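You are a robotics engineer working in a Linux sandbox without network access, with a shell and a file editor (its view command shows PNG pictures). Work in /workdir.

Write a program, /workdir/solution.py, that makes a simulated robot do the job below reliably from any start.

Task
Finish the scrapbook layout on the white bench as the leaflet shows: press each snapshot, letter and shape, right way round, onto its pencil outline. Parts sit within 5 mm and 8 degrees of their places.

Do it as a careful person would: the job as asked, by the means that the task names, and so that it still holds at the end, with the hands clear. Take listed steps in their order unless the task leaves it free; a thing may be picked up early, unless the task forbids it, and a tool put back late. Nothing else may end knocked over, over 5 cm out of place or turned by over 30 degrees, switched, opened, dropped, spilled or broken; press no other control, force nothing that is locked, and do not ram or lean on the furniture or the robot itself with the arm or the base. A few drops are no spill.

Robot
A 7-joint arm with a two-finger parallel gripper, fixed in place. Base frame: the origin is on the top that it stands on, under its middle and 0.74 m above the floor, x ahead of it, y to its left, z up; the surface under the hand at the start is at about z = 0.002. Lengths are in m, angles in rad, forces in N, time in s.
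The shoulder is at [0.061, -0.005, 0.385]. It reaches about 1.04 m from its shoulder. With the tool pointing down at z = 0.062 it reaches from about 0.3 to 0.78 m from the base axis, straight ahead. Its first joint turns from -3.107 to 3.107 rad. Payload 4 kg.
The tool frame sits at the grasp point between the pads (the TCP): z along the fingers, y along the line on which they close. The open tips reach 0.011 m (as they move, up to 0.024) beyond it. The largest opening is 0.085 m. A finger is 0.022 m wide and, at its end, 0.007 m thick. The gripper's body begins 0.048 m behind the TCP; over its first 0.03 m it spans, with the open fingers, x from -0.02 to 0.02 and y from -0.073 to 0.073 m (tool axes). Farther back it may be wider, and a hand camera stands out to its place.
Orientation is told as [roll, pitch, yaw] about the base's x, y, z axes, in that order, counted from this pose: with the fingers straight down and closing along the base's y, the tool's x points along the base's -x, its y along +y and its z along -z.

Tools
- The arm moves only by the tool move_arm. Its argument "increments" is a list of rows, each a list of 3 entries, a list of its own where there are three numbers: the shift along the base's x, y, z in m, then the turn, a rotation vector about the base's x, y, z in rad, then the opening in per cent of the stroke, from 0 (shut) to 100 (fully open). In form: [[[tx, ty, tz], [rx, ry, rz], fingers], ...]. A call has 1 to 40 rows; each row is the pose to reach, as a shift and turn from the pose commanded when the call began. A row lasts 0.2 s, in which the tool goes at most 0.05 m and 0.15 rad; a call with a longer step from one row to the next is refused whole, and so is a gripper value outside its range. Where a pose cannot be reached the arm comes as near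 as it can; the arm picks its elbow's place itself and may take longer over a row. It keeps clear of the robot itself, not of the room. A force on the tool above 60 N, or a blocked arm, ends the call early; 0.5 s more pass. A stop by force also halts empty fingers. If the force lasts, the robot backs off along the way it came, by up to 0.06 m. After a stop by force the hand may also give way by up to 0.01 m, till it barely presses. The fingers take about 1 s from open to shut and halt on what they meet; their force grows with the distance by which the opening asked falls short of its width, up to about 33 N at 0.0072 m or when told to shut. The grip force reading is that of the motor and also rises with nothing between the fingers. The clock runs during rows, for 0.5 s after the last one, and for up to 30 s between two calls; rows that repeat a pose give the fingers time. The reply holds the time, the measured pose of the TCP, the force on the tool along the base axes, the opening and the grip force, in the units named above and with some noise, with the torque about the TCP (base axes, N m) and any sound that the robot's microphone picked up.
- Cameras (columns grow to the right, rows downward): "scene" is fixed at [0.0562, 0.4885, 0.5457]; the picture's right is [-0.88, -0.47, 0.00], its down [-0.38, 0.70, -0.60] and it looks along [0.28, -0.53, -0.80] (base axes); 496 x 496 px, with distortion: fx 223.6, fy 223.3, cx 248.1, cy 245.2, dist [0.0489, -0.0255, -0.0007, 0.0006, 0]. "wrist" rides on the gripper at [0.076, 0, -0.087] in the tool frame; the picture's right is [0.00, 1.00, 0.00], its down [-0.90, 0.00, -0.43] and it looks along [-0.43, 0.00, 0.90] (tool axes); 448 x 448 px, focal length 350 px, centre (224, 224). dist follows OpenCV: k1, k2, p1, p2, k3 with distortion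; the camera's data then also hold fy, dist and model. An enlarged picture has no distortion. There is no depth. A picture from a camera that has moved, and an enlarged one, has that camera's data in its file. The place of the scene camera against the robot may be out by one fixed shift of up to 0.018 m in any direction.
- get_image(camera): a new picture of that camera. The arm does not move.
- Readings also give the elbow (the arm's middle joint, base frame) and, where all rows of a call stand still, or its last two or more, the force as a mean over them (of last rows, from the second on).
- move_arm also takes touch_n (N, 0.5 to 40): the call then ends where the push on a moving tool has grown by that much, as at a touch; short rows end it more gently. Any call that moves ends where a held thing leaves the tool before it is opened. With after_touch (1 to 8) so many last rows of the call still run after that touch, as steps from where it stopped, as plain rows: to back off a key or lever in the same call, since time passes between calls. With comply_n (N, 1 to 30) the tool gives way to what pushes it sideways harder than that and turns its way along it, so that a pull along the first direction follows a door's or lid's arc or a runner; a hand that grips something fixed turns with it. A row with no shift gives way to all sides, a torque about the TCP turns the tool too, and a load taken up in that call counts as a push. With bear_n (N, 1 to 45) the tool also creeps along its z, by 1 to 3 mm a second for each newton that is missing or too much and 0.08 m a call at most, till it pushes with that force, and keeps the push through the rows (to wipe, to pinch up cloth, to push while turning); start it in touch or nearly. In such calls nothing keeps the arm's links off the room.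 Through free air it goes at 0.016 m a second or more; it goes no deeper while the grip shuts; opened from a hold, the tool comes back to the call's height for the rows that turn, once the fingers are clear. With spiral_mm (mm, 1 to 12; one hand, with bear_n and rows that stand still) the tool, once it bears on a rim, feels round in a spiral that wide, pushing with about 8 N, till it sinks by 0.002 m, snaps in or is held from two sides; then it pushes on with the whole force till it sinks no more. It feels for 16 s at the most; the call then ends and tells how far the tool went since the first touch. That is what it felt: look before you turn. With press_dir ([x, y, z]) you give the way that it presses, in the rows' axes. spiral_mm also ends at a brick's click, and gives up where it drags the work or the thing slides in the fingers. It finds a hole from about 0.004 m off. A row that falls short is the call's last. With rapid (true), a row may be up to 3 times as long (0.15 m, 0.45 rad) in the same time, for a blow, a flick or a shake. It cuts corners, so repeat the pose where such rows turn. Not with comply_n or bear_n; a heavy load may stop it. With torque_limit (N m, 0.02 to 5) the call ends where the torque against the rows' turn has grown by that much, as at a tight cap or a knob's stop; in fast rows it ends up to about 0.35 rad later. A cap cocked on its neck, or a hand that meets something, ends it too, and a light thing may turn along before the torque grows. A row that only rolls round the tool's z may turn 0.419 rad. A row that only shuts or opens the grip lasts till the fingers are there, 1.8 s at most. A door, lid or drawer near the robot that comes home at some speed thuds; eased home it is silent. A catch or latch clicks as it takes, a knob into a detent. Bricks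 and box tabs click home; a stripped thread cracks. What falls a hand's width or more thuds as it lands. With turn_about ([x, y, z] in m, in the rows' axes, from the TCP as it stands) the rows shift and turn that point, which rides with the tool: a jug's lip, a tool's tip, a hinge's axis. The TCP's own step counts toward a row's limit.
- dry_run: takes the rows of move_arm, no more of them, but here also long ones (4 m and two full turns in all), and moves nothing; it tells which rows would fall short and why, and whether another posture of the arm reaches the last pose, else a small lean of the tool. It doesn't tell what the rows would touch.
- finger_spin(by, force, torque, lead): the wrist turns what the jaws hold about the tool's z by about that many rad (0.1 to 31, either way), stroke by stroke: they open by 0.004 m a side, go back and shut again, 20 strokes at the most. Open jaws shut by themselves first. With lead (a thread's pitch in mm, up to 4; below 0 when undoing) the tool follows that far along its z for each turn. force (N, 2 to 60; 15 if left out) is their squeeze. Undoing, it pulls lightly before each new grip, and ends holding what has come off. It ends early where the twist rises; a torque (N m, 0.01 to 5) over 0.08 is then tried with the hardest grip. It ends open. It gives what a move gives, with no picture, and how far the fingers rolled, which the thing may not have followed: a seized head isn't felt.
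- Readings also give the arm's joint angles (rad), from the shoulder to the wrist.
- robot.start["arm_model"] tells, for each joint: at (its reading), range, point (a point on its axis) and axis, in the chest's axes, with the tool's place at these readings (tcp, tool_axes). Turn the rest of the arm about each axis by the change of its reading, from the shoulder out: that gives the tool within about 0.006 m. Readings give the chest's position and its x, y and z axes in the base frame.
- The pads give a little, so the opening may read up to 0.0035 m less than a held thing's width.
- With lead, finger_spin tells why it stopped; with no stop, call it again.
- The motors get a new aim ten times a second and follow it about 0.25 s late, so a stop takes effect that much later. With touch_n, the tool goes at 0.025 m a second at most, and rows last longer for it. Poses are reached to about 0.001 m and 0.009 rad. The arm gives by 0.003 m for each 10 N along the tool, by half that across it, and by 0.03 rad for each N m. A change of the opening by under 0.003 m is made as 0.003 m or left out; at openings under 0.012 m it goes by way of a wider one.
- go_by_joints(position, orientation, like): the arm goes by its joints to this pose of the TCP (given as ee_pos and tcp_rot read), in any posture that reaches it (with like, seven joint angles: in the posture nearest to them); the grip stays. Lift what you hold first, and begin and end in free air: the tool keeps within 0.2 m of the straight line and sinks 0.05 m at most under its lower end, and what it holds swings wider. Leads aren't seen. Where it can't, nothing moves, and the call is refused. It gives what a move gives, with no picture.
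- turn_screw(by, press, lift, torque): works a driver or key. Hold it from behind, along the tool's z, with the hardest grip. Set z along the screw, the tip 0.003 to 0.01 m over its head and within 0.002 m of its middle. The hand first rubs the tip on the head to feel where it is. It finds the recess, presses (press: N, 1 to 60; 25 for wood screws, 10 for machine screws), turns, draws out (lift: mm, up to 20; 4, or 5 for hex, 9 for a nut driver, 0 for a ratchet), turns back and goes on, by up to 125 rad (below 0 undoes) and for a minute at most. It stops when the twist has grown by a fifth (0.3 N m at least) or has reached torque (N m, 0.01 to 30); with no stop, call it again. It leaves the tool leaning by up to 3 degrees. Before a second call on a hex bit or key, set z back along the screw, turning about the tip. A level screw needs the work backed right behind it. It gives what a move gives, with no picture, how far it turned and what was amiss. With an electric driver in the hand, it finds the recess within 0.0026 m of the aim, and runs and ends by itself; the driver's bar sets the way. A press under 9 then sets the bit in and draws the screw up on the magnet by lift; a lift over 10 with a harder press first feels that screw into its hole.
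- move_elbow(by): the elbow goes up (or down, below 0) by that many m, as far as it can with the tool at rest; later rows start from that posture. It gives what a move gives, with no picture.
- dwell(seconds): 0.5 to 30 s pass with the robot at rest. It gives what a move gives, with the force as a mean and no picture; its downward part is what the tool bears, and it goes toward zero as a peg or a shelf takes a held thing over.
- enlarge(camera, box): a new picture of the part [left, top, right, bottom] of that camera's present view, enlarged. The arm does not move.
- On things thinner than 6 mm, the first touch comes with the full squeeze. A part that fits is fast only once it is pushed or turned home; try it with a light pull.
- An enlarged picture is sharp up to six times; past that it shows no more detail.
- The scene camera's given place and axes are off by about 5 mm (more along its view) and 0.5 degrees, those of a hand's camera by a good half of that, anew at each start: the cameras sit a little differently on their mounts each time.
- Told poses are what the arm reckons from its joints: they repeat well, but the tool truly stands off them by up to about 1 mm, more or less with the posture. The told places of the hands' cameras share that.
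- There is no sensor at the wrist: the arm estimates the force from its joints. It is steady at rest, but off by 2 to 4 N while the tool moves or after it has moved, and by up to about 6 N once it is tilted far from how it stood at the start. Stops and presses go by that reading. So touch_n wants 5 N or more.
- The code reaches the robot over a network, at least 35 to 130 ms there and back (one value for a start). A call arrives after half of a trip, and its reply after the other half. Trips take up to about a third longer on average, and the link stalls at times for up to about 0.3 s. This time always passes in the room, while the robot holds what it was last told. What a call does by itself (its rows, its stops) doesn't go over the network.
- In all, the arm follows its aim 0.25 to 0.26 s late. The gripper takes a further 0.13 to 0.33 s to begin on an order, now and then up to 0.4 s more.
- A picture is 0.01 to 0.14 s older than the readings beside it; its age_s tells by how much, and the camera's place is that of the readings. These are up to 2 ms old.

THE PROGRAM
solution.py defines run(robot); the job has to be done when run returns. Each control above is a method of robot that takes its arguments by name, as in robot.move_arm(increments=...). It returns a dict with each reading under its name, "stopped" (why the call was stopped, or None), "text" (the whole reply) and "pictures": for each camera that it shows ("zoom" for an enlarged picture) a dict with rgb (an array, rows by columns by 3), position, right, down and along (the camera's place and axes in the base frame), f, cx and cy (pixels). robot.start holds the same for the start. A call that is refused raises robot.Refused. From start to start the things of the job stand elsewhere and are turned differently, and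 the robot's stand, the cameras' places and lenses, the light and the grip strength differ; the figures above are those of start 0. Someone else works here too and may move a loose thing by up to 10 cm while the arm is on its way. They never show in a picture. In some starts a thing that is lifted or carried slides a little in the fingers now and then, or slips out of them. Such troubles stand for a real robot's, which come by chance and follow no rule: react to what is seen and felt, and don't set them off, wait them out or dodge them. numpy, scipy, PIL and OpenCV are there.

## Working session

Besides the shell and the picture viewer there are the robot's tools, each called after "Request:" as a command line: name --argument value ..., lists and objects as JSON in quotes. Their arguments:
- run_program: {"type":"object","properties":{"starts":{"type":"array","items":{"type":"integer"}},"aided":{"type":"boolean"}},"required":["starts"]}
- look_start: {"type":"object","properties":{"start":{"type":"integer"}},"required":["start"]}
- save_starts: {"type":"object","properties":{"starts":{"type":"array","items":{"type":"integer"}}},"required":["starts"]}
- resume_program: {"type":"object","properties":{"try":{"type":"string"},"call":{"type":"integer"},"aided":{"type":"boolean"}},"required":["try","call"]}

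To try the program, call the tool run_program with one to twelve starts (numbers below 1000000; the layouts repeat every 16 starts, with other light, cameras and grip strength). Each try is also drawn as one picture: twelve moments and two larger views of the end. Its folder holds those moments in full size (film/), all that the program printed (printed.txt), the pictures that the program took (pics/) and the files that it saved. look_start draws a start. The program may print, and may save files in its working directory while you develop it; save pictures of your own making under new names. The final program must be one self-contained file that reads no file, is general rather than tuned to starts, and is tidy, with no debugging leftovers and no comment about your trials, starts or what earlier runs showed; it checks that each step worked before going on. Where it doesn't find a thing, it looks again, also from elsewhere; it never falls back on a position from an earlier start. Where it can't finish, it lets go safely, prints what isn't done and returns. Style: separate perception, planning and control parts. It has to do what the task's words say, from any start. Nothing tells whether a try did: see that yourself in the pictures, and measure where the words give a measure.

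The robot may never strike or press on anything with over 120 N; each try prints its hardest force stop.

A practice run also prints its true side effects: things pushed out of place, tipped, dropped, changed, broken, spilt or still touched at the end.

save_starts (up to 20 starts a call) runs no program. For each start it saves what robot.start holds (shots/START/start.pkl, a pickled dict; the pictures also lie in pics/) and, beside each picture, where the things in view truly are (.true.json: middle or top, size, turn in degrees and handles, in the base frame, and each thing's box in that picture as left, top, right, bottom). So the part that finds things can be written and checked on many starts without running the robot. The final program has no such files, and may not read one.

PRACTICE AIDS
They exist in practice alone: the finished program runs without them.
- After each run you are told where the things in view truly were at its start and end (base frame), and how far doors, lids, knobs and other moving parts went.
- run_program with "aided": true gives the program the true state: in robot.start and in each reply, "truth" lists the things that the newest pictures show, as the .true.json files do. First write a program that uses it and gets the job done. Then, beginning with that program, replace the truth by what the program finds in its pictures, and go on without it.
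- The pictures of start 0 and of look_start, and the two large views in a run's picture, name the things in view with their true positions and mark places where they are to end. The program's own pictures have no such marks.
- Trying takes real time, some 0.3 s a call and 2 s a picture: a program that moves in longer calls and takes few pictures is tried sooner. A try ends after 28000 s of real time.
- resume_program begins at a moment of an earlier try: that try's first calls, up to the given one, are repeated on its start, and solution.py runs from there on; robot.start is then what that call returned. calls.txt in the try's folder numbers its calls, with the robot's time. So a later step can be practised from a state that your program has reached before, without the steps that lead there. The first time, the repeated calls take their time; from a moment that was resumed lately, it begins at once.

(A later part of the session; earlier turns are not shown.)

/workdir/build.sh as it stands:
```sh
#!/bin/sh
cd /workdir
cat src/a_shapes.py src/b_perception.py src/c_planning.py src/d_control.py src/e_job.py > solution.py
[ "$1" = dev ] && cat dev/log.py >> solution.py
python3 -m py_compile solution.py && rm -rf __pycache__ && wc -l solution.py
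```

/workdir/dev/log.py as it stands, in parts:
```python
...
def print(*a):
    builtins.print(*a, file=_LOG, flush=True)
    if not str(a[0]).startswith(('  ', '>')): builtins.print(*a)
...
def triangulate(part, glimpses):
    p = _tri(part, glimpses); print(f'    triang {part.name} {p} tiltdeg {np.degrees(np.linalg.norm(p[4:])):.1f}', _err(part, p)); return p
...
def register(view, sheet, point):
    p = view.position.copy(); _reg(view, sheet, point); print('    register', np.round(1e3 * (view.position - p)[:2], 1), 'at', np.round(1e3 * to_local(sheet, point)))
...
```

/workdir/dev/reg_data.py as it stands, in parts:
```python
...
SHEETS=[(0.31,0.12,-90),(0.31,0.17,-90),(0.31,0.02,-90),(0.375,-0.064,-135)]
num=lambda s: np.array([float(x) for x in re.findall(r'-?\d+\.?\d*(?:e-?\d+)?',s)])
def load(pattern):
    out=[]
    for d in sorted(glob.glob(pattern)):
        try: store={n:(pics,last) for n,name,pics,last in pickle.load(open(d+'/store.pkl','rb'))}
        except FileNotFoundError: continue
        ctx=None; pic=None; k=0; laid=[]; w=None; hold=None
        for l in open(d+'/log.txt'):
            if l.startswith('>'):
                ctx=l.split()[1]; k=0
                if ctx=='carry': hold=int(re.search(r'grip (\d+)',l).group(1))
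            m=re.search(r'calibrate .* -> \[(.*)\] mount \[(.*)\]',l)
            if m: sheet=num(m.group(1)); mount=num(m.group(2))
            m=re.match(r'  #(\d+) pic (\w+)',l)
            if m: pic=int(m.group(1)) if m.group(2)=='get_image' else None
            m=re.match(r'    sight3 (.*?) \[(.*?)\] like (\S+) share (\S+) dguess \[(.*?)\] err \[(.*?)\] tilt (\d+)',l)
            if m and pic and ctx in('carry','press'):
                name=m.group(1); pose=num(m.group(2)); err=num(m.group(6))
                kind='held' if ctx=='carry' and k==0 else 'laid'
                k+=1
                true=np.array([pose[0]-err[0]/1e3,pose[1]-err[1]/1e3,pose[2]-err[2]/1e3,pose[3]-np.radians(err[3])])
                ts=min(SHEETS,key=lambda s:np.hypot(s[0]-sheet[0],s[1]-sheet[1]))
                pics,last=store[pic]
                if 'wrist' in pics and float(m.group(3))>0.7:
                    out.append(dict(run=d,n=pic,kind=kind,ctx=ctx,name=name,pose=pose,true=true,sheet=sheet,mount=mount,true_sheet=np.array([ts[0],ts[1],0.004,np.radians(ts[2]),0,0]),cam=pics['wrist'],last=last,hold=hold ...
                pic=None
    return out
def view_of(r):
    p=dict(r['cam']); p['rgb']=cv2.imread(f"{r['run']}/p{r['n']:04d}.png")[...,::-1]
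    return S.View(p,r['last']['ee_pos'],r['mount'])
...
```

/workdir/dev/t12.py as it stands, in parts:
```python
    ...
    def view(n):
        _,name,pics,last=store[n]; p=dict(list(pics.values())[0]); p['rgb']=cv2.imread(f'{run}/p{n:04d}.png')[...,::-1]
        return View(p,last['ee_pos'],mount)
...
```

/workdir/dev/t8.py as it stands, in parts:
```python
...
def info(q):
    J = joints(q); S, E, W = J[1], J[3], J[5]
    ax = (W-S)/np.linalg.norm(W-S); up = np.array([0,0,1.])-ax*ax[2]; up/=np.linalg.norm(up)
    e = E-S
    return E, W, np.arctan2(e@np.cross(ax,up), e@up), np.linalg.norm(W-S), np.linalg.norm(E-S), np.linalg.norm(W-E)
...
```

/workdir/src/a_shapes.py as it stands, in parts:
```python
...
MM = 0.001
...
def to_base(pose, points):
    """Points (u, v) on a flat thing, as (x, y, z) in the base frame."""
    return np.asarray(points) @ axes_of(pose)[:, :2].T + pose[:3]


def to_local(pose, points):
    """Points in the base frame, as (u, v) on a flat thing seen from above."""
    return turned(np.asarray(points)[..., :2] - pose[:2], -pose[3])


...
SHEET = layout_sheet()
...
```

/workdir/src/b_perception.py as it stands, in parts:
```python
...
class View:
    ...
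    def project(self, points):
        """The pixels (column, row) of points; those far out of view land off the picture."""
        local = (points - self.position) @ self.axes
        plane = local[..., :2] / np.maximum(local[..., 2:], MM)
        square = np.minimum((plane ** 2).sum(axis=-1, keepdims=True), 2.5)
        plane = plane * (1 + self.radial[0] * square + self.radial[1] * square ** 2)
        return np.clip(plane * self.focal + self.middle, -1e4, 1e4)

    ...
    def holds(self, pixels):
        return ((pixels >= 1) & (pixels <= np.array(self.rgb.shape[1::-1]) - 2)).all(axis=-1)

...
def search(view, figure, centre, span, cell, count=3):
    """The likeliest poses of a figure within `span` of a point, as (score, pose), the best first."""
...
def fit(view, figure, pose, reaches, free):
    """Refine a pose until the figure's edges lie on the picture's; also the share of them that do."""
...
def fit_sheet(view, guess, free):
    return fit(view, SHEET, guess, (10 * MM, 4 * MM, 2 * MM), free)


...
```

```bash
cd /workdir && python3 - <<'EOF'
import re
def show(run,a,b,keys):
    L=open(f'runs/{run}/log.txt').read().split('\n')
    i=next(k for k,l in enumerate(L) if l.startswith(a)); j=next(k for k,l in enumerate(L) if l.startswith(b) and k>i)
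    for l in L[i:j]:
        if l.startswith(('> lay','> push','> put','> carry','While','DROP')) or any(k in l for k in keys):
            print(re.sub(r' q \[.*? el \S+','',l)[:165])
show('035_start1013','DROP pink','> lay teal',('triang pink','triang green','TRUTH'))
print()
show('035_start1010','DROP teal','> lay letter P',('triang teal','triang pink','TRUTH','sight3 teal','T ['))
EOF
```

```text
DROP pink snapshot 22 [ 71. -10.]
    triang pink snapshot [ 0.2998  0.0498  0.0117  4.6915 -0.0357  0.0009] tiltdeg 2.0 err [ 2.8 -0.2 -4.3 -0.2] tilt 0
While laying the pink snapshot: dropped for the test
> lay pink snapshot
> push pink snapshot
    triang pink snapshot [ 0.2984  0.0292  0.0112  4.6963  0.0341 -0.0056] tiltdeg 2.0 err [ 1.4 -0.8 -4.8  0.1] tilt 0
> push pink snapshot
While laying the pink snapshot: the fingers get at the pink snapshot from no side
    triang pink snapshot [0.2985 0.0291 0.0131 4.6979 0.0134 0.0031] tiltdeg 0.8 err [ 1.5 -0.9 -2.9  0.2] tilt 0
> lay pink snapshot
> carry pink snapshot grip 0 twist -7.85 lean 0.0 tip 1.1 

DROP teal snapshot 17 [85. 38.]
    triang teal snapshot [0.3476 0.086  0.0161 4.7121 0.0016 0.0064] tiltdeg 0.4 err [ 1.6  0.   0.1 -0. ] tilt 0
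    triang pink snapshot [ 0.3116  0.171   0.0093  4.7083 -0.003   0.0047] tiltdeg 0.3 err [ 1.6  1.  -0.7 -0.2] tilt 0
While laying the teal snapshot: dropped for the test
> lay teal snapshot
    sight3 teal snapshot [0.3469 0.0863 0.0159 4.7118 0.     0.    ] like 0.85 share 0.91 dguess [-0.7  0.2  0.  -0. ] err [ 0.9  0.3 -0.1 -0. ] tilt 0
  #242 t401.0 n6T [0.347, 0.0863, 0.0318] [0.003, 0.103, 3.14] F [1.4, 1.2, 0.1] w 0.0685 0.2   T
> carry teal snapshot grip 0 twist -7.85 lean 0.1 tip 1.1 
  TRUTH moved green framed snapshot [0.31, 0.083, 0.007] -91.0 -> [0.31, 0.083, 0.027] -91.0 0
  TRUTH moved green framed snapshot [0.31, 0.083, 0.027] -91.0 -> [0.274, 0.255, 0.027] -91.0 0
    sight3 teal snapshot [0.3121 0.2586 0.0359 4.7083 0.     0.    ] like 0.85 share 1.00 dguess [ 1.1 -0.2  0.  -0.1] err [ 1.1  0.6 -0.1 -0.2] tilt 0
  TRUTH moved green framed snapshot [0.274, 0.255, 0.027] -91.0 -> [0.274, 0.255, 0.011] -91.0 0
  TRUTH moved green framed snapshot [0.274, 0.255, 0.011] -91.0 -> [0.274, 0.255, 0.007] -91.0 0
  #249 t411.5 n5T [0.3107, 0.2589, 0.032] [0.0, 0.099, 3.138] F [0.3, -0.1, 0.3] w 0.056 19.6 stopped in row 4: the force on the tool changed by as much as was aske 
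  #250 t412.6 n4T [0.3106, 0.2589, 0.032] [0.0, 0.099, 3.138] F [0.3, -0.1, 0.1] w 0.056 19.7 stopped in row 3: the force on the tool changed by as much as was aske 
> carry teal snapshot grip 0 twist -7.85 lean 0.1 tip 1.1 
  TRUTH moved green framed snapshot [0.274, 0.255, 0.007] -91.0 -> [0.274, 0.255, 0.027] -91.0 0
  TRUTH moved green framed snapshot [0.274, 0.255, 0.027] -91.0 -> [0.309, 0.082, 0.027] -91.0 0
    sight3 teal snapshot [0.3471 0.0862 0.0359 4.7087 0.     0.    ] like 0.85 share 1.00 dguess [ 0.2 -0.   0.  -0.2] err [ 1.1  0.2 -0.1 -0.2] tilt 0
  TRUTH moved green framed snapshot [0.309, 0.082, 0.027] -91.0 -> [0.31, 0.082, 0.017] -90.0 0
  TRUTH moved green framed snapshot [0.31, 0.082, 0.017] -90.0 -> [0.31, 0.082, 0.007] -90.0 0
  #256 t421.0 n5T [0.3472, 0.0858, 0.032] [0.0, 0.102, -3.136] F [1.8, 0.5, 1.3] w 0.056 19.7 stopped in row 5: the force on the tool changed by as much as was aske 
    triang teal snapshot [ 0.3477  0.086   0.0151  4.7175 -0.0001  0.0109] tiltdeg 0.6 err [ 0.7 -0.  -0.9  0.3] tilt 0
    triang pink snapshot [0.3116 0.171  0.0097 4.7079 0.     0.009 ] tiltdeg 0.5 err [ 1.6  1.  -0.3 -0.3] tilt 0
While laying the teal snapshot: something lies under it
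    triang pink snapshot [0.3116 0.1709 0.0094 4.7085 0.0199 0.0071] tiltdeg 1.2 err [ 1.6  0.9 -0.6 -0.2] tilt 0
    triang teal snapshot [ 0.348   0.0861  0.0157  4.7171 -0.0188  0.0032] tiltdeg 1.1 err [ 1.   0.1 -0.3  0.3] tilt 0
> lay teal snapshot
    sight3 teal snapshot [0.3477 0.0862 0.0159 4.717  0.     0.    ] like 0.83 share 0.84 dguess [-0.3  0.1  0.  -0. ] err [ 0.7  0.2 -0.1  0.3] tilt 0
  #355 t557.3 n5T [0.3655, 0.0863, 0.0303] [-0.002, -0.004, -3.142] F [1.8, 0.1, 1.9] w 0.0685 0.1   T
> carry teal snapshot grip 0 twist -7.85 lean 0.0 tip 0.5 
    sight3 teal snapshot [0.312  0.2588 0.0359 4.7123 0.     0.    ] like 0.81 share 0.79 dguess [1.1 0.  0.  0.1] err [ 2.   0.8 -0.1 -0. ] tilt 1
  #362 t567.9 n5T [0.3295, 0.2593, 0.0253] [-0.002, -0.003, 3.138] F [0.6, 0.9, 0.4] w 0.056 19.9 stopped in row 5: the force on the tool changed by as much as was a
    sight3 teal snapshot [0.3116 0.2593 0.0099 4.7128 0.     0.    ] like 0.83 share 0.67 dguess [0.6 0.5 0.  0.1] err [ 1.6  0.3 -0.1  0. ] tilt 0
  #370 t577.0 n5T [0.312, 0.2589, 0.034] [0.0, 0.002, 3.138] F [0.5, -0.2, -0.2] w 0.0 11.1 stopped in row 5: the force on the tool changed by as much as was aske  T
    sight3 teal snapshot [0.3117 0.2592 0.0099 4.7116 0.     0.    ] like 0.82 share 0.59 dguess [ 0.2 -0.1  0.  -0.1] err [ 0.7  0.2 -0.1 -0. ] tilt 0
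    sight3 teal snapshot [0.3116 0.2598 0.0106 4.7111 0.     0.    ] like 0.85 share 1.00 dguess [0.3 0.3 0.  0.1] err [ 0.6  0.8  0.6 -0.1] tilt 0
```

```bash
cd /workdir && ./build.sh >/dev/null && cat > dev/cal2.py <<'EOF'
import sys,pickle,re,numpy as np,glob
sys.path.insert(0,'/workdir/dev')
from reg_data import *
np.set_printoptions(precision=1,suppress=True,linewidth=200)
for d in sys.argv[1:]:
    L=open(d+'/log.txt').read().split('\n')
    k=[i for i,l in enumerate(L) if 'calibrate' in l][1]
    m=re.search(r'calibrate .* -> \[(.*)\] mount \[(.*)\]',L[k]); sheet=num(m.group(1)); mount=num(m.group(2))
    store={n:(pics,last) for n,name,pics,last in pickle.load(open(d+'/store.pkl','rb'))}
    print(d,'sheet',1e3*sheet[:4],'mount',1e3*mount)
    for l in L[:k]:
        m=re.match(r'  #(\d+) pic get_image',l)
        if m and 'wrist' in store[int(m.group(1))][0]:
            n=int(m.group(1)); pics,last=store[n]
            v=view_of(dict(run=d,n=n,cam=pics['wrist'],last=last,mount=mount))
            own,share=S.fit_sheet(v,sheet,S.LOOSE)
            print('  ',n,'ee',1e3*np.array(last['ee_pos']),last['tcp_rot'],'age',pics['wrist'].get('age_s'),'d',1e3*(own-sheet),round(share,2))
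EOF
python3 dev/cal2.py runs/035_start1013 runs/035_start1010 runs/035_start1011
```

```text
runs/035_start1013 sheet [ 311.5  120.3    3.6 4710.1] mount [   0.9  -30.7 -113.9   -3.4    2.6    2.5]
   4 ee [276.1 156.1 274.4] [0.002, 0.293, 2.281] age 0.131 d [0.8 0.1 0.7 0.1 5.7 0.4] 0.98
   7 ee [306.1  84.4 275.1] [-0.002, 0.3, -1.798] age 0.118 d [ 0.5 -0.3  0.4 -1.   1.1 -2.2] 0.97
   20 ee [318.9  79.9 107.9] [0.002, 0.3, -1.4] age 0.121 d [-0.5  0.2 -0.4 -1.2 -1.3 -2.8] 0.88
   23 ee [275.7 228.1 128.6] [0.002, 0.3, 2.684] age 0.109 d [-0.4  0.4 -0.2  0.5  6.6  2.5] 0.96
   26 ee [299.8  69.3 128. ] [0.0, 0.305, 1.885] age 0.099 d [-0.3 -0.4  0.2  1.2  3.4  3.7] 0.85
runs/035_start1010 sheet [ 310.8  170.8    3.9 4710.4] mount [  -0.7  -34.  -114.3    4.3    2.8    1. ]
   4 ee [320.5 152.2 273.5] [0.005, 0.299, -0.998] age 0.049 d [ 0.2  0.1  0.3  0.2  2.9 -4.8] 0.97
   7 ee [277.3 167.9 274.3] [-0.003, 0.3, 3.088] age 0.044 d [0.1 0.2 0.4 0.  3.9 0.8] 0.98
   20 ee [273.5 188.9 108.6] [0.0, 0.301, 2.681] age 0.036 d [ 0.1 -0.4 -0.3  0.4  4.   3.5] 0.92
   23 ee [317.8 221.  128.2] [0.004, 0.298, -1.393] age 0.022 d [-0.3  0.1  0.1  0.1  1.  -4.2] 0.83
   26 ee [318.3  41.1 127.7] [-0.002, 0.3, -1.403] age 0.023 d [-0.1 -0.3 -0.  -0.8 -0.9 -2. ] 1.0
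runs/035_start1011 sheet [ 374.5  -63.5    3.9 3926.1] mount [   1.5  -29.8 -110.1    1.9   -1.6    0.1]
   4 ee [347.3 -92.4 274. ] [0.0, 0.3, -1.798] age 0.089 d [-0.2  0.   0.2  0.   3.3 -2.8] 0.99
   7 ee [350.6 -34.6 277.7] [0.003, 0.295, 2.279] age 0.067 d [-0.1  0.   0.2 -0.1  1.1 -0.1] 0.98
   20 ee [353.8 -26.6 107.6] [0.004, 0.302, 2.078] age 0.068 d [ 0.3 -0.2 -0.1  0.8  1.7  2.1] 0.93
   23 ee [421.3 -36.9 128.7] [-0.004, 0.298, -1.995] age 0.079 d [ 0.1 -0.  -0.2  0.3  1.7 -4.4] 0.88
   26 ee [ 299.  -152.6  131.9] [0.0, 0.199, -1.998] age 0.087 d [-0.  -0.3  0.2 -0.9  0.7 -0.4] 0.99
```

```bash
cd /workdir && python3 - <<'EOF'
import pickle,glob
for d in sorted(glob.glob('runs/035*')+glob.glob('runs/034*')):
    st=pickle.load(open(d+'/store.pkl','rb'))
    p=next(x[2]['wrist'] for x in st if 'wrist' in x[2])
    print(d[5:],{k:v for k,v in p.items() if k not in('position','right','down','along')})
EOF
cat > dev/cal3.py <<'EOF'
import sys,pickle,re,numpy as np,glob
sys.path.insert(0,'/workdir/dev')
from reg_data import *
np.set_printoptions(precision=1,suppress=True,linewidth=200)
for r in load(sys.argv[1]):
    if r['ctx']=='press':
        v=view_of(r); own,share=S.fit(v,S.SHEET,r['sheet'],(4e-3,2e-3,1.2e-3),S.LOOSE)
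        p=r['pose']; sh=S.to_base(r['sheet'],S.to_local(own,p))-p[:3]
        print(r['name'].ljust(15),r['last']['tcp_rot'],'d',1e3*(own-r['sheet']),round(share,2))
EOF
python3 dev/cal3.py runs/034_start1013
```

```text
034_start1011 {'f': 350.1, 'cx': 224.0, 'cy': 224.0, 'age_s': 0.082}
034_start1013 {'f': 350.1, 'cx': 224.0, 'cy': 224.0, 'age_s': 0.107}
034_start1015 {'f': 350.1, 'cx': 224.0, 'cy': 224.0, 'age_s': 0.038}
034_start23 {'f': 350.1, 'cx': 224.0, 'cy': 224.0, 'age_s': 0.03}
035_start1010 {'f': 350.1, 'cx': 224.0, 'cy': 224.0, 'age_s': 0.049}
035_start1011 {'f': 350.1, 'cx': 224.0, 'cy': 224.0, 'age_s': 0.089}
035_start1013 {'f': 350.1, 'cx': 224.0, 'cy': 224.0, 'age_s': 0.131}
035_start1017 {'f': 350.1, 'cx': 224.0, 'cy': 224.0, 'age_s': 0.094}
green snapshot  [-0.002, 0.004, -3.14] d [ 1.1 -0.9 -0.9 -0.4 -0.4  0.4] 0.75
pink snapshot   [0.003, 0.0, 3.135] d [ 1.  -0.5 -0.4  0.2  2.8  0.7] 0.59
teal snapshot   [-0.002, 0.0, 3.133] d [ 0.6  0.1 -0.5 -0.3  1.4 -0. ] 0.68
letter P        [0.004, 0.0, -1.588] d [ 0.1  1.3 -0.2  1.6  1.2  1.7] 0.74
letter O        [0.003, 0.0, -1.576] d [ 0.2  1.6 -1.1  1.8  1.  -8.6] 0.69
letter R        [0.0, 0.002, -1.581] d [0.4 1.7 0.  1.9 1.  4.2] 0.55
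letter C        [-0.002, 0.001, -1.586] d [ 0.8  1.7  0.6  2.6  0.4 11.4] 0.47
letter N        [-0.002, 0.602, 1.573] d [ -0.6  -0.1   1.6   3.7   2.5 -11.6] 0.71
letter U        [-0.002, 0.503, 1.564] d [ -0.9  -0.7   1.6   2.3   3.  -13.2] 0.68
letter F        [0.0, 0.398, 1.559] d [ -1.5  -0.6   4.8   1.4   1.8 -44. ] 0.7
flower          [0.003, -0.004, 0.0] d [-2.7  0.9  0.1 -5.7 -5.5 -3.4] 0.47
heart           [0.0, 0.0, 3.14] d [ 0.6 -0.3 -1.2 -0.5 -1.1  2.5] 0.53
```

```bash
cd /workdir && cat > dev/tri2.py <<'EOF'
import sys,pickle,re,numpy as np,glob
sys.path.insert(0,'/workdir/dev')
from reg_data import *
from multiprocessing import Pool
cv2.setNumThreads(1)
P={p.name:p for p in S.PARTS}
def run(d):
    store={n:(pics,last) for n,name,pics,last in pickle.load(open(d+'/store.pkl','rb'))}
    out=[]; seen={}; cache={}
    for l in open(d+'/log.txt'):
        m=re.search(r'calibrate .* -> \[(.*)\] mount \[(.*)\]',l)
        if m: sheet=num(m.group(1)); mount=num(m.group(2))
        m=re.match(r'  #(\d+) pic (\w+)',l)
        if m:
            if m.group(2)=='get_image': over=int(m.group(1))
            else: zoom=int(m.group(1)); first=True
        m=re.match(r'    sight6 (.*?) \[(.*?)\] like (\S+)',l)
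        if m and first:
            first=False
            if float(m.group(3))>0.7: seen.setdefault(m.group(1),{})[over]=(zoom,num(m.group(2)))
        m=re.match(r'    triang (.*?) \[(.*?)\] tiltdeg \S+ err \[(.*?)\] tilt (\d+)',l)
        if m and int(m.group(4))==0:
            name=m.group(1); pose=num(m.group(2)); err=num(m.group(3))
            if abs(S.to_local(sheet,pose)).max()>0.15: continue
            true=pose[:3]-err[:3]/1e3
            if name=='flower': true[2]-=0.0015
            gl=[]
            for o in sorted(seen[name])[-2:]:
                z,p=seen[name][o]
                ov=view_of(dict(run=d,n=o,cam=store[o][0]['wrist'],last=store[o][1],mount=mount))
                zv=view_of(dict(run=d,n=z,cam=store[z][0]['zoom'],last=store[o][1],mount=mount))
                a=ov.position.copy(); S.register(ov,sheet,pose); sh=ov.position-a
                zv.position=zv.position+sh; p=p.copy(); p[:3]+=sh; gl.append((zv,p))
            new=S.triangulate(P[name],gl)
            out.append((1e3*(pose[2]-true[2]),1e3*(new[2]-true[2]),1e3*np.linalg.norm((pose[:2]-sheet[:2])-(true[:2]-np.array(min(SHEETS,key=lambda s:np.hypot(s[0]-sheet[0],s[1]-sheet[1]))[:2]))),1e3*np.linalg.norm((new[:2]-sheet[:2])-(true[:2]-np.array(min(SHEETS,key=lambda s:np.hypot(s[0]-sheet[0],s[1]-sheet[1]))[:2])))))
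    a=np.array(out)
    return f"{d[5:]} n{len(a)} z before {a[:,0].mean():.1f}+-{a[:,0].std():.1f} max {abs(a[:,0]).max():.1f} after {a[:,1].mean():.1f}+-{a[:,1].std():.1f} max {abs(a[:,1]).max():.1f} | xy max before {a[:,2].max():.1f} after {a[:,3].max():.1f}"
with Pool(2) as p: print('\n'.join(p.map(run,sorted(glob.glob('runs/035*')+glob.glob('runs/028*')+glob.glob('runs/030*')))))
EOF
python3 dev/tri2.py
```

```text
028_start12 n30 z before -0.5+-0.6 max 2.6 after -0.6+-0.6 max 1.9 | xy max before 1.1 after 1.7
028_start14 n15 z before 0.2+-0.6 max 1.1 after -0.5+-0.5 max 1.1 | xy max before 1.0 after 1.4
028_start3 n17 z before -0.4+-0.6 max 1.7 after -0.5+-0.6 max 1.5 | xy max before 1.1 after 1.2
028_start9 n6 z before -0.4+-0.4 max 1.1 after -0.5+-0.5 max 1.6 | xy max before 1.0 after 0.7
030_start1013 n35 z before -2.9+-1.0 max 5.0 after -1.0+-0.9 max 3.7 | xy max before 2.2 after 1.8
035_start1010 n20 z before -0.9+-0.7 max 3.2 after -0.3+-0.7 max 1.8 | xy max before 1.1 after 1.3
035_start1011 n18 z before 0.0+-0.7 max 1.3 after -0.5+-0.6 max 1.6 | xy max before 1.6 after 1.1
035_start1013 n15 z before -3.5+-1.2 max 6.0 after -0.9+-0.6 max 1.8 | xy max before 1.4 after 1.0
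035_start1017 n31 z before -1.0+-0.8 max 2.5 after -0.4+-0.7 max 1.9 | xy max before 1.0 after 1.1
```

```bash
cd /workdir && python3 - <<'EOF'
import re,glob,numpy as np
for f in sorted(glob.glob('runs/02[5-8]*/log.txt')+glob.glob('runs/03[045]*/log.txt')):
    z=[]
    for l in open(f):
        if l.startswith('> lay'): break
        m=re.search(r'calibrate .* -> \[(.*?)\]',l)
        if m: s=float(m.group(1).split()[2])
        m=re.match(r'    triang (.*?) \[(.*?)\]',l)
        if m:
            p=[float(x) for x in m.group(2).split()]; t=6 if 'snap' in l else 7 if 'letter' in l else 6.5
            z.append(1e3*(p[2]-s)+1-t)
    print(f[5:-8].replace('_start','/'),'%.1f..%.1f'%(min(z),max(z)),end=' | ')
EOF
```

```text
025/17 6.1..8.2 | 025/18 7.4..9.0 | 025/20 4.2..7.1 | 025/22 6.8..8.4 | 025/23 7.4..11.2 | 025/25 7.1..8.5 | 026/0 6.9..8.4 | 026/15 7.0..9.0 | 026/17 6.4..8.3 | 026/18 6.5..8.7 | 026/23 7.0..10.4 | 026/25 7.0..8.9 | 027/1 9.2..11.1 | 027/15 6.5..8.3 | 027/18 7.5..8.8 | 027/23 7.2..10.2 | 027/25 6.8..8.2 | 027/7 5.6..7.3 | 028/12 7.4..8.7 | 028/14 7.6..8.9 | 028/3 6.9..9.0 | 028/9 7.2..8.7 | 030/1013 4.6..7.0 | 034/1011 7.4..8.8 | 034/1013 3.5..6.6 | 034/1015 7.1..8.8 | 034/23 7.4..10.5 | 035/1010 5.1..8.1 | 035/1011 6.8..8.5 | 035/1013 3.8..6.6 | 035/1017 6.8..8.0 | 
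```

```bash
cd /workdir && cat > dev/tri3.py <<'EOF'
import sys,pickle,re,numpy as np,glob
sys.path.insert(0,'/workdir/dev')
from reg_data import *
from multiprocessing import Pool
cv2.setNumThreads(1)
P={p.name:p for p in S.PARTS}; MM=1e-3
def shift_of(view,sheet,point):
    n=sum(view.holds(view.project(S.to_base(sheet,e.points))).sum() for e in S.SHEET.edges)
    seen,share=S.fit(view,S.SHEET,sheet,(4*MM,2*MM,1.2*MM),S.SLIDING)
    sh=S.to_base(sheet,S.to_local(seen,point))-point[:3]; sh[2]=0
    return sh,n,share
def run(d):
    store={n:(pics,last) for n,name,pics,last in pickle.load(open(d+'/store.pkl','rb'))}
    groups={}; seen={}
    for l in open(d+'/log.txt'):
        if l.startswith('> lay'): break
        m=re.search(r'calibrate .* -> \[(.*)\] mount \[(.*)\]',l)
        if m: sheet=num(m.group(1)); mount=num(m.group(2))
        m=re.match(r'  #(\d+) pic (\w+)',l)
        if m:
            if m.group(2)=='get_image': over=int(m.group(1))
            else: zoom=int(m.group(1)); first=True
        m=re.match(r'    sight6 (.*?) \[(.*?)\] like (\S+)',l)
        if m and first:
            first=False
            if float(m.group(3))>0.7: seen.setdefault(m.group(1),{})[over]=(zoom,num(m.group(2)))
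        m=re.match(r'    triang (.*?) \[(.*?)\]',l)
        if m:
            name=m.group(1); pose=num(m.group(2)); gl=[]; info=[]
            for o in sorted(seen[name])[-2:]:
                z,p=seen[name][o]
                ov=view_of(dict(run=d,n=o,cam=store[o][0]['wrist'],last=store[o][1],mount=mount))
                zv=view_of(dict(run=d,n=z,cam=store[z][0]['zoom'],last=store[o][1],mount=mount))
                sh,n,share=shift_of(ov,sheet,pose); info.append(f"{n}/{share:.1f}/{1e3*np.linalg.norm(sh):.1f}")
                if n<100 or share<0.3 or np.linalg.norm(sh)>4*MM: sh=0*sh
                zv.position=zv.position+sh; p=p.copy(); p[:3]+=sh; gl.append((zv,p))
            new=S.triangulate(P[name],gl); h=lambda q:1e3*(q[2]-sheet[2]+MM-P[name].thickness)
            groups.setdefault(over,[info,[]])[1].append((h(pose),h(new)))
    return d[5:].replace('_start','/').ljust(9)+' | '.join(f"{' '.join(i)}: {min(x[0] for x in g):.1f}..{max(x[0] for x in g):.1f} > {min(x[1] for x in g):.1f}..{max(x[1] for x in g):.1f}" for i,g in groups.values())
with Pool(2) as p: print('\n'.join(p.map(run,sorted(glob.glob('runs/035*')+glob.glob('runs/025*')+glob.glob('runs/027*')+glob.glob('runs/034_start1013')))))
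EOF
python3 dev/tri3.py
```

```text
025/17   613/0.8/0.5 617/0.6/0.7: 6.1..7.9 > 6.3..7.4 | 231/0.9/0.1 179/0.9/0.2: 8.0..8.2 > 7.7..7.7
025/18   621/0.7/1.0 484/0.7/0.5: 7.4..8.7 > 6.1..7.7 | 292/0.9/1.0 782/0.7/1.5: 8.5..9.0 > 6.8..7.1
025/20   578/0.7/1.6 330/0.9/0.3: 4.2..6.9 > 4.6..7.0 | 234/0.9/1.2 161/0.9/1.3: 6.9..7.1 > 7.9..8.0
025/22   279/0.9/0.5 840/0.7/0.3: 6.8..8.4 > 6.2..8.0 | 234/0.9/0.2 147/0.9/0.6: 7.8..8.2 > 7.6..7.6
025/23   304/0.8/0.4 837/0.6/1.7: 7.4..9.5 > 5.1..7.1 | 240/0.9/1.5 154/0.9/2.8: 11.0..11.2 > 7.5..8.0
025/25   270/0.9/0.7 840/0.7/0.2: 7.1..8.5 > 6.4..8.2 | 236/0.9/0.5 840/0.7/1.3: 7.7..8.0 > 9.3..9.6
027/1    626/0.7/0.1 342/0.6/1.2: 9.2..11.1 > 7.3..8.4 | 228/0.9/0.9 840/0.7/0.6: 9.2..9.4 > 8.1..8.5
027/15   585/0.7/0.9 337/0.8/0.8: 6.9..8.3 > 6.7..8.1 | 237/0.9/0.9 840/0.6/1.8: 6.5..6.9 > 6.8..7.0
027/18   617/0.7/1.0 493/0.7/0.6: 7.5..8.8 > 6.1..7.5 | 296/0.9/0.7 840/0.5/1.2: 7.9..8.4 > 6.3..6.7
027/23   311/0.9/0.2 833/0.6/1.4: 7.2..9.1 > 5.2..7.2 | 237/0.9/1.5 153/0.9/2.7: 9.8..10.2 > 7.3..7.8
027/25   274/0.9/0.7 840/0.7/0.4: 6.8..8.2 > 6.6..8.4 | 242/0.9/0.4 840/0.7/1.1: 7.7..7.9 > 9.0..9.2
027/7    664/0.6/0.7 377/0.8/1.0: 5.6..7.0 > 7.0..8.5 | 261/0.9/1.1 768/0.6/1.9: 6.7..7.3 > 7.8..8.8
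034/1013 277/0.9/1.2 840/0.6/2.6: 3.5..5.8 > 5.6..8.3 | 225/1.0/1.6 136/0.9/3.1: 6.4..6.6 > 7.9..8.2
035/1010 610/0.7/1.4 327/0.6/0.2: 5.1..7.1 > 6.3..9.1 | 239/0.9/1.6 840/0.7/1.3: 7.9..8.1 > 7.5..7.9
035/1011 680/0.5/1.2 351/0.5/1.1: 6.8..8.2 > 7.2..8.8 | 197/1.0/0.2 131/0.9/0.8: 8.4..8.5 > 7.5..7.7
035/1013 277/0.9/1.1 777/0.5/3.0: 3.8..6.3 > 5.7..8.7 | 244/0.9/2.0 159/0.9/2.8: 6.0..6.6 > 8.0..8.4
035/1017 637/0.6/1.2 840/0.6/1.3: 6.8..8.0 > 7.0..8.3 | 215/0.9/0.9 840/0.6/0.7: 7.8..7.9 > 7.2..7.4
```

```bash
cd /workdir && sed "s/ctx in('carry','press')/ctx in('approach',)/" dev/reg_data.py > dev/reg_data2.py && cat > dev/reg5.py <<'EOF'
import sys,pickle,re,numpy as np,glob
sys.path.insert(0,'/workdir/dev')
from reg_data2 import *
from multiprocessing import Pool
cv2.setNumThreads(1); MM=1e-3
def one(r):
    v=view_of(r); sheet=r['sheet']; point=r['pose']
    n=sum(v.holds(v.project(S.to_base(sheet,e.points))).sum() for e in S.SHEET.edges)
    seen,share=S.fit(v,S.SHEET,sheet,(4*MM,2*MM,1.2*MM),S.SLIDING)
    t=S.to_local(r['true_sheet'],r['true'])
    return n,share,1e3*np.linalg.norm(S.to_local(sheet,point)-t),1e3*np.linalg.norm(S.to_local(seen,point)-t),abs(S.to_local(sheet,point)).max()<0.1524,r['tilt']
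D=load('runs/02[678]_*')+load('runs/030*')
with Pool(2) as p: a=np.array(p.map(one,D),float)
a=a[a[:,5]<2]
for on in(0,1):
  for lo,hi in((12,50),(50,100),(100,150),(150,250),(250,900)):
    s=a[(a[:,4]==on)&(a[:,0]>=lo)&(a[:,0]<hi)&(a[:,1]>0.3)]
    if len(s): print('on sheet' if on else 'beside  ',lo,hi,len(s),'before rms %.1f max %.1f  after rms %.1f max %.1f'%(np.sqrt((s[:,2]**2).mean()),s[:,2].max(),np.sqrt((s[:,3]**2).mean()),s[:,3].max()))
EOF
python3 dev/reg5.py
```

```text
beside   12 50 7 before rms 1.2 max 2.5  after rms 8.4 max 21.7
beside   50 100 26 before rms 1.1 max 2.7  after rms 1.2 max 3.5
beside   100 150 23 before rms 0.9 max 1.7  after rms 1.2 max 2.4
beside   150 250 14 before rms 1.0 max 1.9  after rms 1.1 max 2.1
beside   250 900 26 before rms 1.0 max 2.3  after rms 1.7 max 5.5
on sheet 150 250 4 before rms 1.2 max 1.8  after rms 1.1 max 1.5
on sheet 250 900 38 before rms 0.8 max 1.6  after rms 0.9 max 1.9
```

```bash
cd /workdir && ls && wc -l src/* && cat build.sh && cat src/b_perception.py
```

```text
build.sh
dev
old
pics
runs
shots
solution.py
src
start0
v
  280 src/a_shapes.py
  243 src/b_perception.py
  456 src/c_planning.py
  171 src/d_control.py
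  474 src/e_job.py
 1624 total
#!/bin/sh
cd /workdir
cat src/a_shapes.py src/b_perception.py src/c_planning.py src/d_control.py src/e_job.py > solution.py
[ "$1" = dev ] && cat dev/log.py >> solution.py
python3 -m py_compile solution.py && rm -rf __pycache__ && wc -l solution.py


# ======================================================================================
# Perception
# ======================================================================================

Sighting = namedtuple("Sighting", "pose likeness edge_share")
Trace = namedtuple("Trace", "view points normals pixels tried")

# The entries of a pose that a fit may change: the thing slides where it rests, lies level at some height, or is loose.
SLIDING, LEVEL, LOOSE = [0, 1, 3], [0, 1, 2, 3], [0, 1, 2, 3, 4, 5]
POSE_UNITS = np.diag([MM, MM, MM, 0.02, 0.02, 0.02])


def camera_axes(picture):
    return Rotation.from_matrix(np.column_stack([picture["right"], picture["down"], picture["along"]])).as_matrix()


class View:
    """A picture with its camera, which sits at `mount` (a shift and a turn) from the point `anchor`."""

    def __init__(self, picture, anchor, mount=np.zeros(6)):
        self.rgb = picture["rgb"].astype(np.float32)
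        self.told_axes = camera_axes(picture)
        self.anchor = np.array(anchor, float)
        self.focal = np.array([picture["f"], picture.get("fy", picture["f"])])
        self.middle = np.array([picture["cx"], picture["cy"]]) - 0.5
        self.radial = picture.get("dist", (0, 0))[:2]
        self.set_mount(mount)

    def set_mount(self, mount):
        self.position = self.anchor + self.told_axes @ mount[:3]
        self.axes = self.told_axes @ Rotation.from_rotvec(mount[3:]).as_matrix()

    def project(self, points):
        """The pixels (column, row) of points; those far out of view land off the picture."""
        local = (points - self.position) @ self.axes
        plane = local[..., :2] / np.maximum(local[..., 2:], MM)
        square = np.minimum((plane ** 2).sum(axis=-1, keepdims=True), 2.5)
        plane = plane * (1 + self.radial[0] * square + self.radial[1] * square ** 2)
        return np.clip(plane * self.focal + self.middle, -1e4, 1e4)

    def on_face(self, pixels, pose):
        """Where the rays of pixels meet a flat thing, as (u, v) on it; for pictures without distortion."""
        axes = axes_of(pose)
        origin = (self.position - pose[:3]) @ axes
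        rays = np.column_stack([(pixels - self.middle) / self.focal, np.ones(len(pixels))]) @ self.axes.T @ axes
        return origin[:2] - origin[2] * rays[:, :2] / rays[:, 2:]

    def holds(self, pixels):
        return ((pixels >= 1) & (pixels <= np.array(self.rgb.shape[1::-1]) - 2)).all(axis=-1)

    def pixel_size(self, point):
        return np.linalg.norm(point[:3] - self.position) / self.focal[0]

    def from_above(self, pose, half, cell):
        """The plane round a pose as if seen from straight above, and which cells the picture covers."""
        ticks = cell * np.arange(-round(half / cell), round(half / cell) + 1)
        pixels = self.project(to_base(pose, np.dstack(np.meshgrid(ticks, ticks)))).astype(np.float32)
        smooth = cv2.GaussianBlur(self.rgb, (0, 0), max(0.4, 0.4 * cell / self.pixel_size(pose)))
        return cv2.remap(smooth, pixels, None, cv2.INTER_LINEAR, borderMode=cv2.BORDER_REPLICATE), self.holds(pixels)


def stencil(rings, angle, half, cell):
    """An area, turned by an angle, drawn on the grid of `View.from_above`."""
    fine, size = 4, 2 * round(half / cell) + 1
    canvas = np.zeros((fine * size, fine * size), np.uint8)
    rings = [np.round(16 * (fine * (turned(ring, angle) / cell + size / 2) - 0.5)).astype(np.int32) for ring in rings]
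    cv2.fillPoly(canvas, rings, 255, shift=4)
    return cv2.resize(canvas, (size, size), interpolation=cv2.INTER_AREA).astype(np.float32) / 255


def correlation(grey, patch, angle, half, cell):
    """How well a patch matches a tinted plan at each cell.  Faint matches count for less."""
    weight = stencil(patch.region, angle, half, cell)
    weight /= weight.sum()
    pattern = cv2.GaussianBlur(stencil(patch.bright, angle, half, cell), (0, 0), 0.7)
    pattern -= (weight * pattern).sum()
    pattern /= np.sqrt((weight * pattern ** 2).sum())
    spread = cv2.filter2D(grey * grey, -1, weight) - cv2.filter2D(grey, -1, weight) ** 2
    return cv2.filter2D(grey, -1, weight * pattern) / np.sqrt(np.maximum(spread, 0) + 8.0 ** 2)


def search(view, figure, centre, span, cell, count=3):
    """The likeliest poses of a figure within `span` of a point, as (score, pose), the best first."""
    radius = figure.radius
    frame = level_pose(centre, 0.0)
    plan, covered = view.from_above(frame, span + radius, cell)
    greys = [patch.tint(plan) for patch in figure.patches]
    period = TURN / figure.symmetry
    steps = 2 * int(np.ceil(period * radius / (5 * max(cell, MM))))
    best, best_angle = np.full(covered.shape, -1.0), np.zeros(covered.shape)
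    for angle in period * np.arange(steps) / steps:
        score = np.mean([correlation(grey, patch, angle, radius, cell)
                         for grey, patch in zip(greys, figure.patches)], axis=0)
        best_angle[score > best] = angle
        best = np.maximum(best, score)
    rows, columns = cell * (np.indices(best.shape) - len(best) // 2)
    best[~covered | (np.maximum(abs(rows), abs(columns)) > span)] = -1
    found = []
    for _ in range(count):
        peak = np.unravel_index(best.argmax(), best.shape)
        found.append((best[peak], level_pose(frame[:3] + [columns[peak], rows[peak], 0], best_angle[peak])))
        best[np.hypot(rows - rows[peak], columns - columns[peak]) < radius / 2] = -1
    return found


def likeness(view, figure, pose, cell):
    """How well the picture matches a figure at just this pose; 1 is perfect."""
    plan, _ = view.from_above(pose, figure.radius, cell)
    middle = len(plan) // 2
    return np.mean([correlation(patch.tint(plan), patch, 0.0, figure.radius, cell)[middle, middle]
                    for patch in figure.patches])


def trace(view, edges, pose, reach):
    """Look across each edge of a model, within `reach`, for where the picture has it; not where its wall shows."""
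    blur = max(view.pixel_size(pose), reach / 8)
    step = blur / 2
    offsets = step * np.arange(-np.ceil(reach / step) - 4, np.ceil(reach / step) + 5)
    pixels = view.project(to_base(pose, edges.points[:, None] + offsets[:, None] * edges.normals[:, None]))
    camera = (view.position - pose[:3]) @ axes_of(pose)
    wall_width = edges.wall * ((camera[:2] - edges.points) * edges.normals).sum(axis=1) / camera[2]
    tried = view.holds(pixels).all(axis=1) & (wall_width < 0.7 * MM)
    grey = cv2.GaussianBlur(edges.tint(view.rgb), (0, 0), 0.7)
    profiles = map_coordinates(grey, [pixels[..., 1], pixels[..., 0]], order=1, mode="nearest")
    response = -gaussian_filter1d(profiles, 2.0, axis=1, order=2 if edges.is_line else 1, mode="nearest")
    index = (response * (1 - 0.5 * (offsets / reach) ** 2) * (abs(offsets) <= reach))[:, 1:-1].argmax(axis=1) + 1
    before, peak, after = (response[np.arange(len(index)), index + k] for k in (-1, 0, 1))
    found = tried & (peak >= np.maximum(before, after) * 0.97) & (peak > max(0.3, 0.2 * np.percentile(peak, 75)))
    shift = offsets[index] + step * np.clip((after - before) / (2 * (2 * peak - before - after) + 1e-6), -1, 1)
    seen = view.project(to_base(pose, edges.points + shift[:, None] * edges.normals))
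    return Trace(view, edges.points[found], edges.normals[found], seen[found], tried.sum())


def traces_of(view, figure, pose, reach):
    return [trace(view, edges, pose, reach) for edges in figure.edges]


def misfit(traces, pose):
    """How far each traced edge lies from the model's, along its normal."""
    return np.concatenate([((t.view.on_face(t.pixels, pose) - t.points) * t.normals).sum(axis=1) for t in traces])


def edge_share(traces, pose, tolerance):
    return (abs(misfit(traces, pose)) < tolerance).sum() / max(1, sum(t.tried for t in traces))


def solve(traces, guess, free, tolerance):
    """The pose near a guess at which the model's edges lie on the traced ones."""
    def residuals(steps):
        return np.append(misfit(traces, guess + steps @ POSE_UNITS[free]) / tolerance, 0.1 * steps)
    return guess + least_squares(residuals, np.zeros(len(free)), loss="cauchy", ftol=1e-5).x @ POSE_UNITS[free]


def fit(view, figure, pose, reaches, free):
    """Refine a pose until the figure's edges lie on the picture's; also the share of them that do."""
    for reach in reaches:
        traces = traces_of(view, figure, pose, reach)
        if sum(len(t.points) for t in traces) < 12:
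            return pose, 0.0
        pose = solve(traces, pose, free, reach / 5)
    return pose, edge_share(traces, pose, max(0.5 * MM, view.pixel_size(pose)))


def best_sighting(view, part, guess, span, free):
    """The best fit of a part near a guess.  Of poses that look the same, it is the one nearest the guess."""
    _, rough = search(view, part, guess, span, part.radius / 25, count=1)[0]
    sightings = []
    for flip in (0, np.pi) if part.symmetry == 1 else (0,):
        start = np.array([*rough[:3], rough[3] + flip, *guess[4:]])
        pose, share = fit(view, part, start, (3 * MM, 1.5 * MM, 0.8 * MM), free)
        pose[3] = guess[3] + wrapped(pose[3] - guess[3], TURN / part.symmetry)
        sightings.append(Sighting(pose, likeness(view, part, pose, 0.5 * MM), share))
    return max(sightings, key=lambda s: s.likeness + 0.005 * np.cos(s.pose[3] - guess[3]))


def measure_part(view, part, guess, span, free):
    """The part's exact pose near a guess, or None if it is not there."""
    seen = best_sighting(view, part, guess, span, free)
    if seen.likeness < 0.7 or seen.likeness + seen.edge_share < 1.3 or abs(seen.pose[2] - guess[2]) > 0.04:
        return None
    if part in LETTERS and seen.likeness < 0.92:
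        rivals = (best_sighting(view, other, seen.pose, 5 * MM, free) for other in LETTERS if other is not part)
        if any(rival.likeness > seen.likeness for rival in rivals):
            return None
    return seen.pose


def triangulate(part, glimpses):
    """A part's pose with its true height and tilt, from pairs of a view and the pose that it suggests."""
    traces = [t for view, pose in glimpses for t in traces_of(view, part, pose, MM)]
    _, first = glimpses[0]
    return solve(traces, solve(traces, level_pose(first, first[3]), LEVEL, 3 * MM), LOOSE, 0.4 * MM)


def fit_sheet(view, guess, free):
    return fit(view, SHEET, guess, (10 * MM, 4 * MM, 2 * MM), free)


def measure_sheet(view, guess, span):
    """The sheet's pose near a guess, or None if its band and outlines are not to be seen there."""
    _, rough = search(view, SHEET, guess, span, 4 * MM, count=1)[0]
    fits = [fit_sheet(view, level_pose(rough, rough[3] + flip), LEVEL) for flip in (0, np.pi)]
    pose, share = max(fits, key=lambda result: result[1])
    return pose if share > 0.5 else None


def register(view, sheet, point):
    """Shift a view to show the sheet's lines in their places, so that the arm's error cancels at a point among them."""
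    if abs(to_local(sheet, point)).max() < PAPER:
        seen, share = fit(view, SHEET, sheet, (4 * MM, 2 * MM, 1.2 * MM), SLIDING)
        shift = (to_base(sheet, to_local(seen, point)) - point[:3])[:2]
        if share > 0.3 and np.linalg.norm(shift) < 4 * MM:
            view.position[:2] += shift


def calibrate(views, guesses, height, mount):
    """The pose of the sheet, which lies at a known height, and the hand camera's true mount, from several views.

    Also the largest share of its edges that a picture then fails to show in their places.
    The edges of one picture all share the error of the arm, so together they count as a dozen measurements.
    """
    groups = []
    for view, guess in zip(views, guesses):
        own, _ = fit_sheet(view, guess, LOOSE)
        traces = traces_of(view, SHEET, own, 1.5 * MM)
        sound = abs(misfit(traces, own)) < 0.7 * MM
        groups.append((traces, sound * np.sqrt(12 / max(sound.sum(), 12)) / (0.4 * MM)))
    doubt = np.array([0.02, 0.02, 0.1] + [3 * MM, 3 * MM, 8 * MM] + [0.005] * 3)

    def unpack(steps):
        x, y, yaw, *new_mount = np.append(guesses[0][SLIDING], mount) + steps * doubt
        for view in views:
            view.set_mount(new_mount)
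        return level_pose([x, y, height], yaw), np.array(new_mount)

    def residuals(steps):
        sheet, _ = unpack(steps)
        return np.concatenate([steps] + [misfit(traces, sheet) * weights for traces, weights in groups])

    sheet, mount = unpack(least_squares(residuals, np.zeros(len(doubt))).x)
    return sheet, mount, max(1 - edge_share(traces, sheet, 1.5 * MM) for traces, _ in groups)
```

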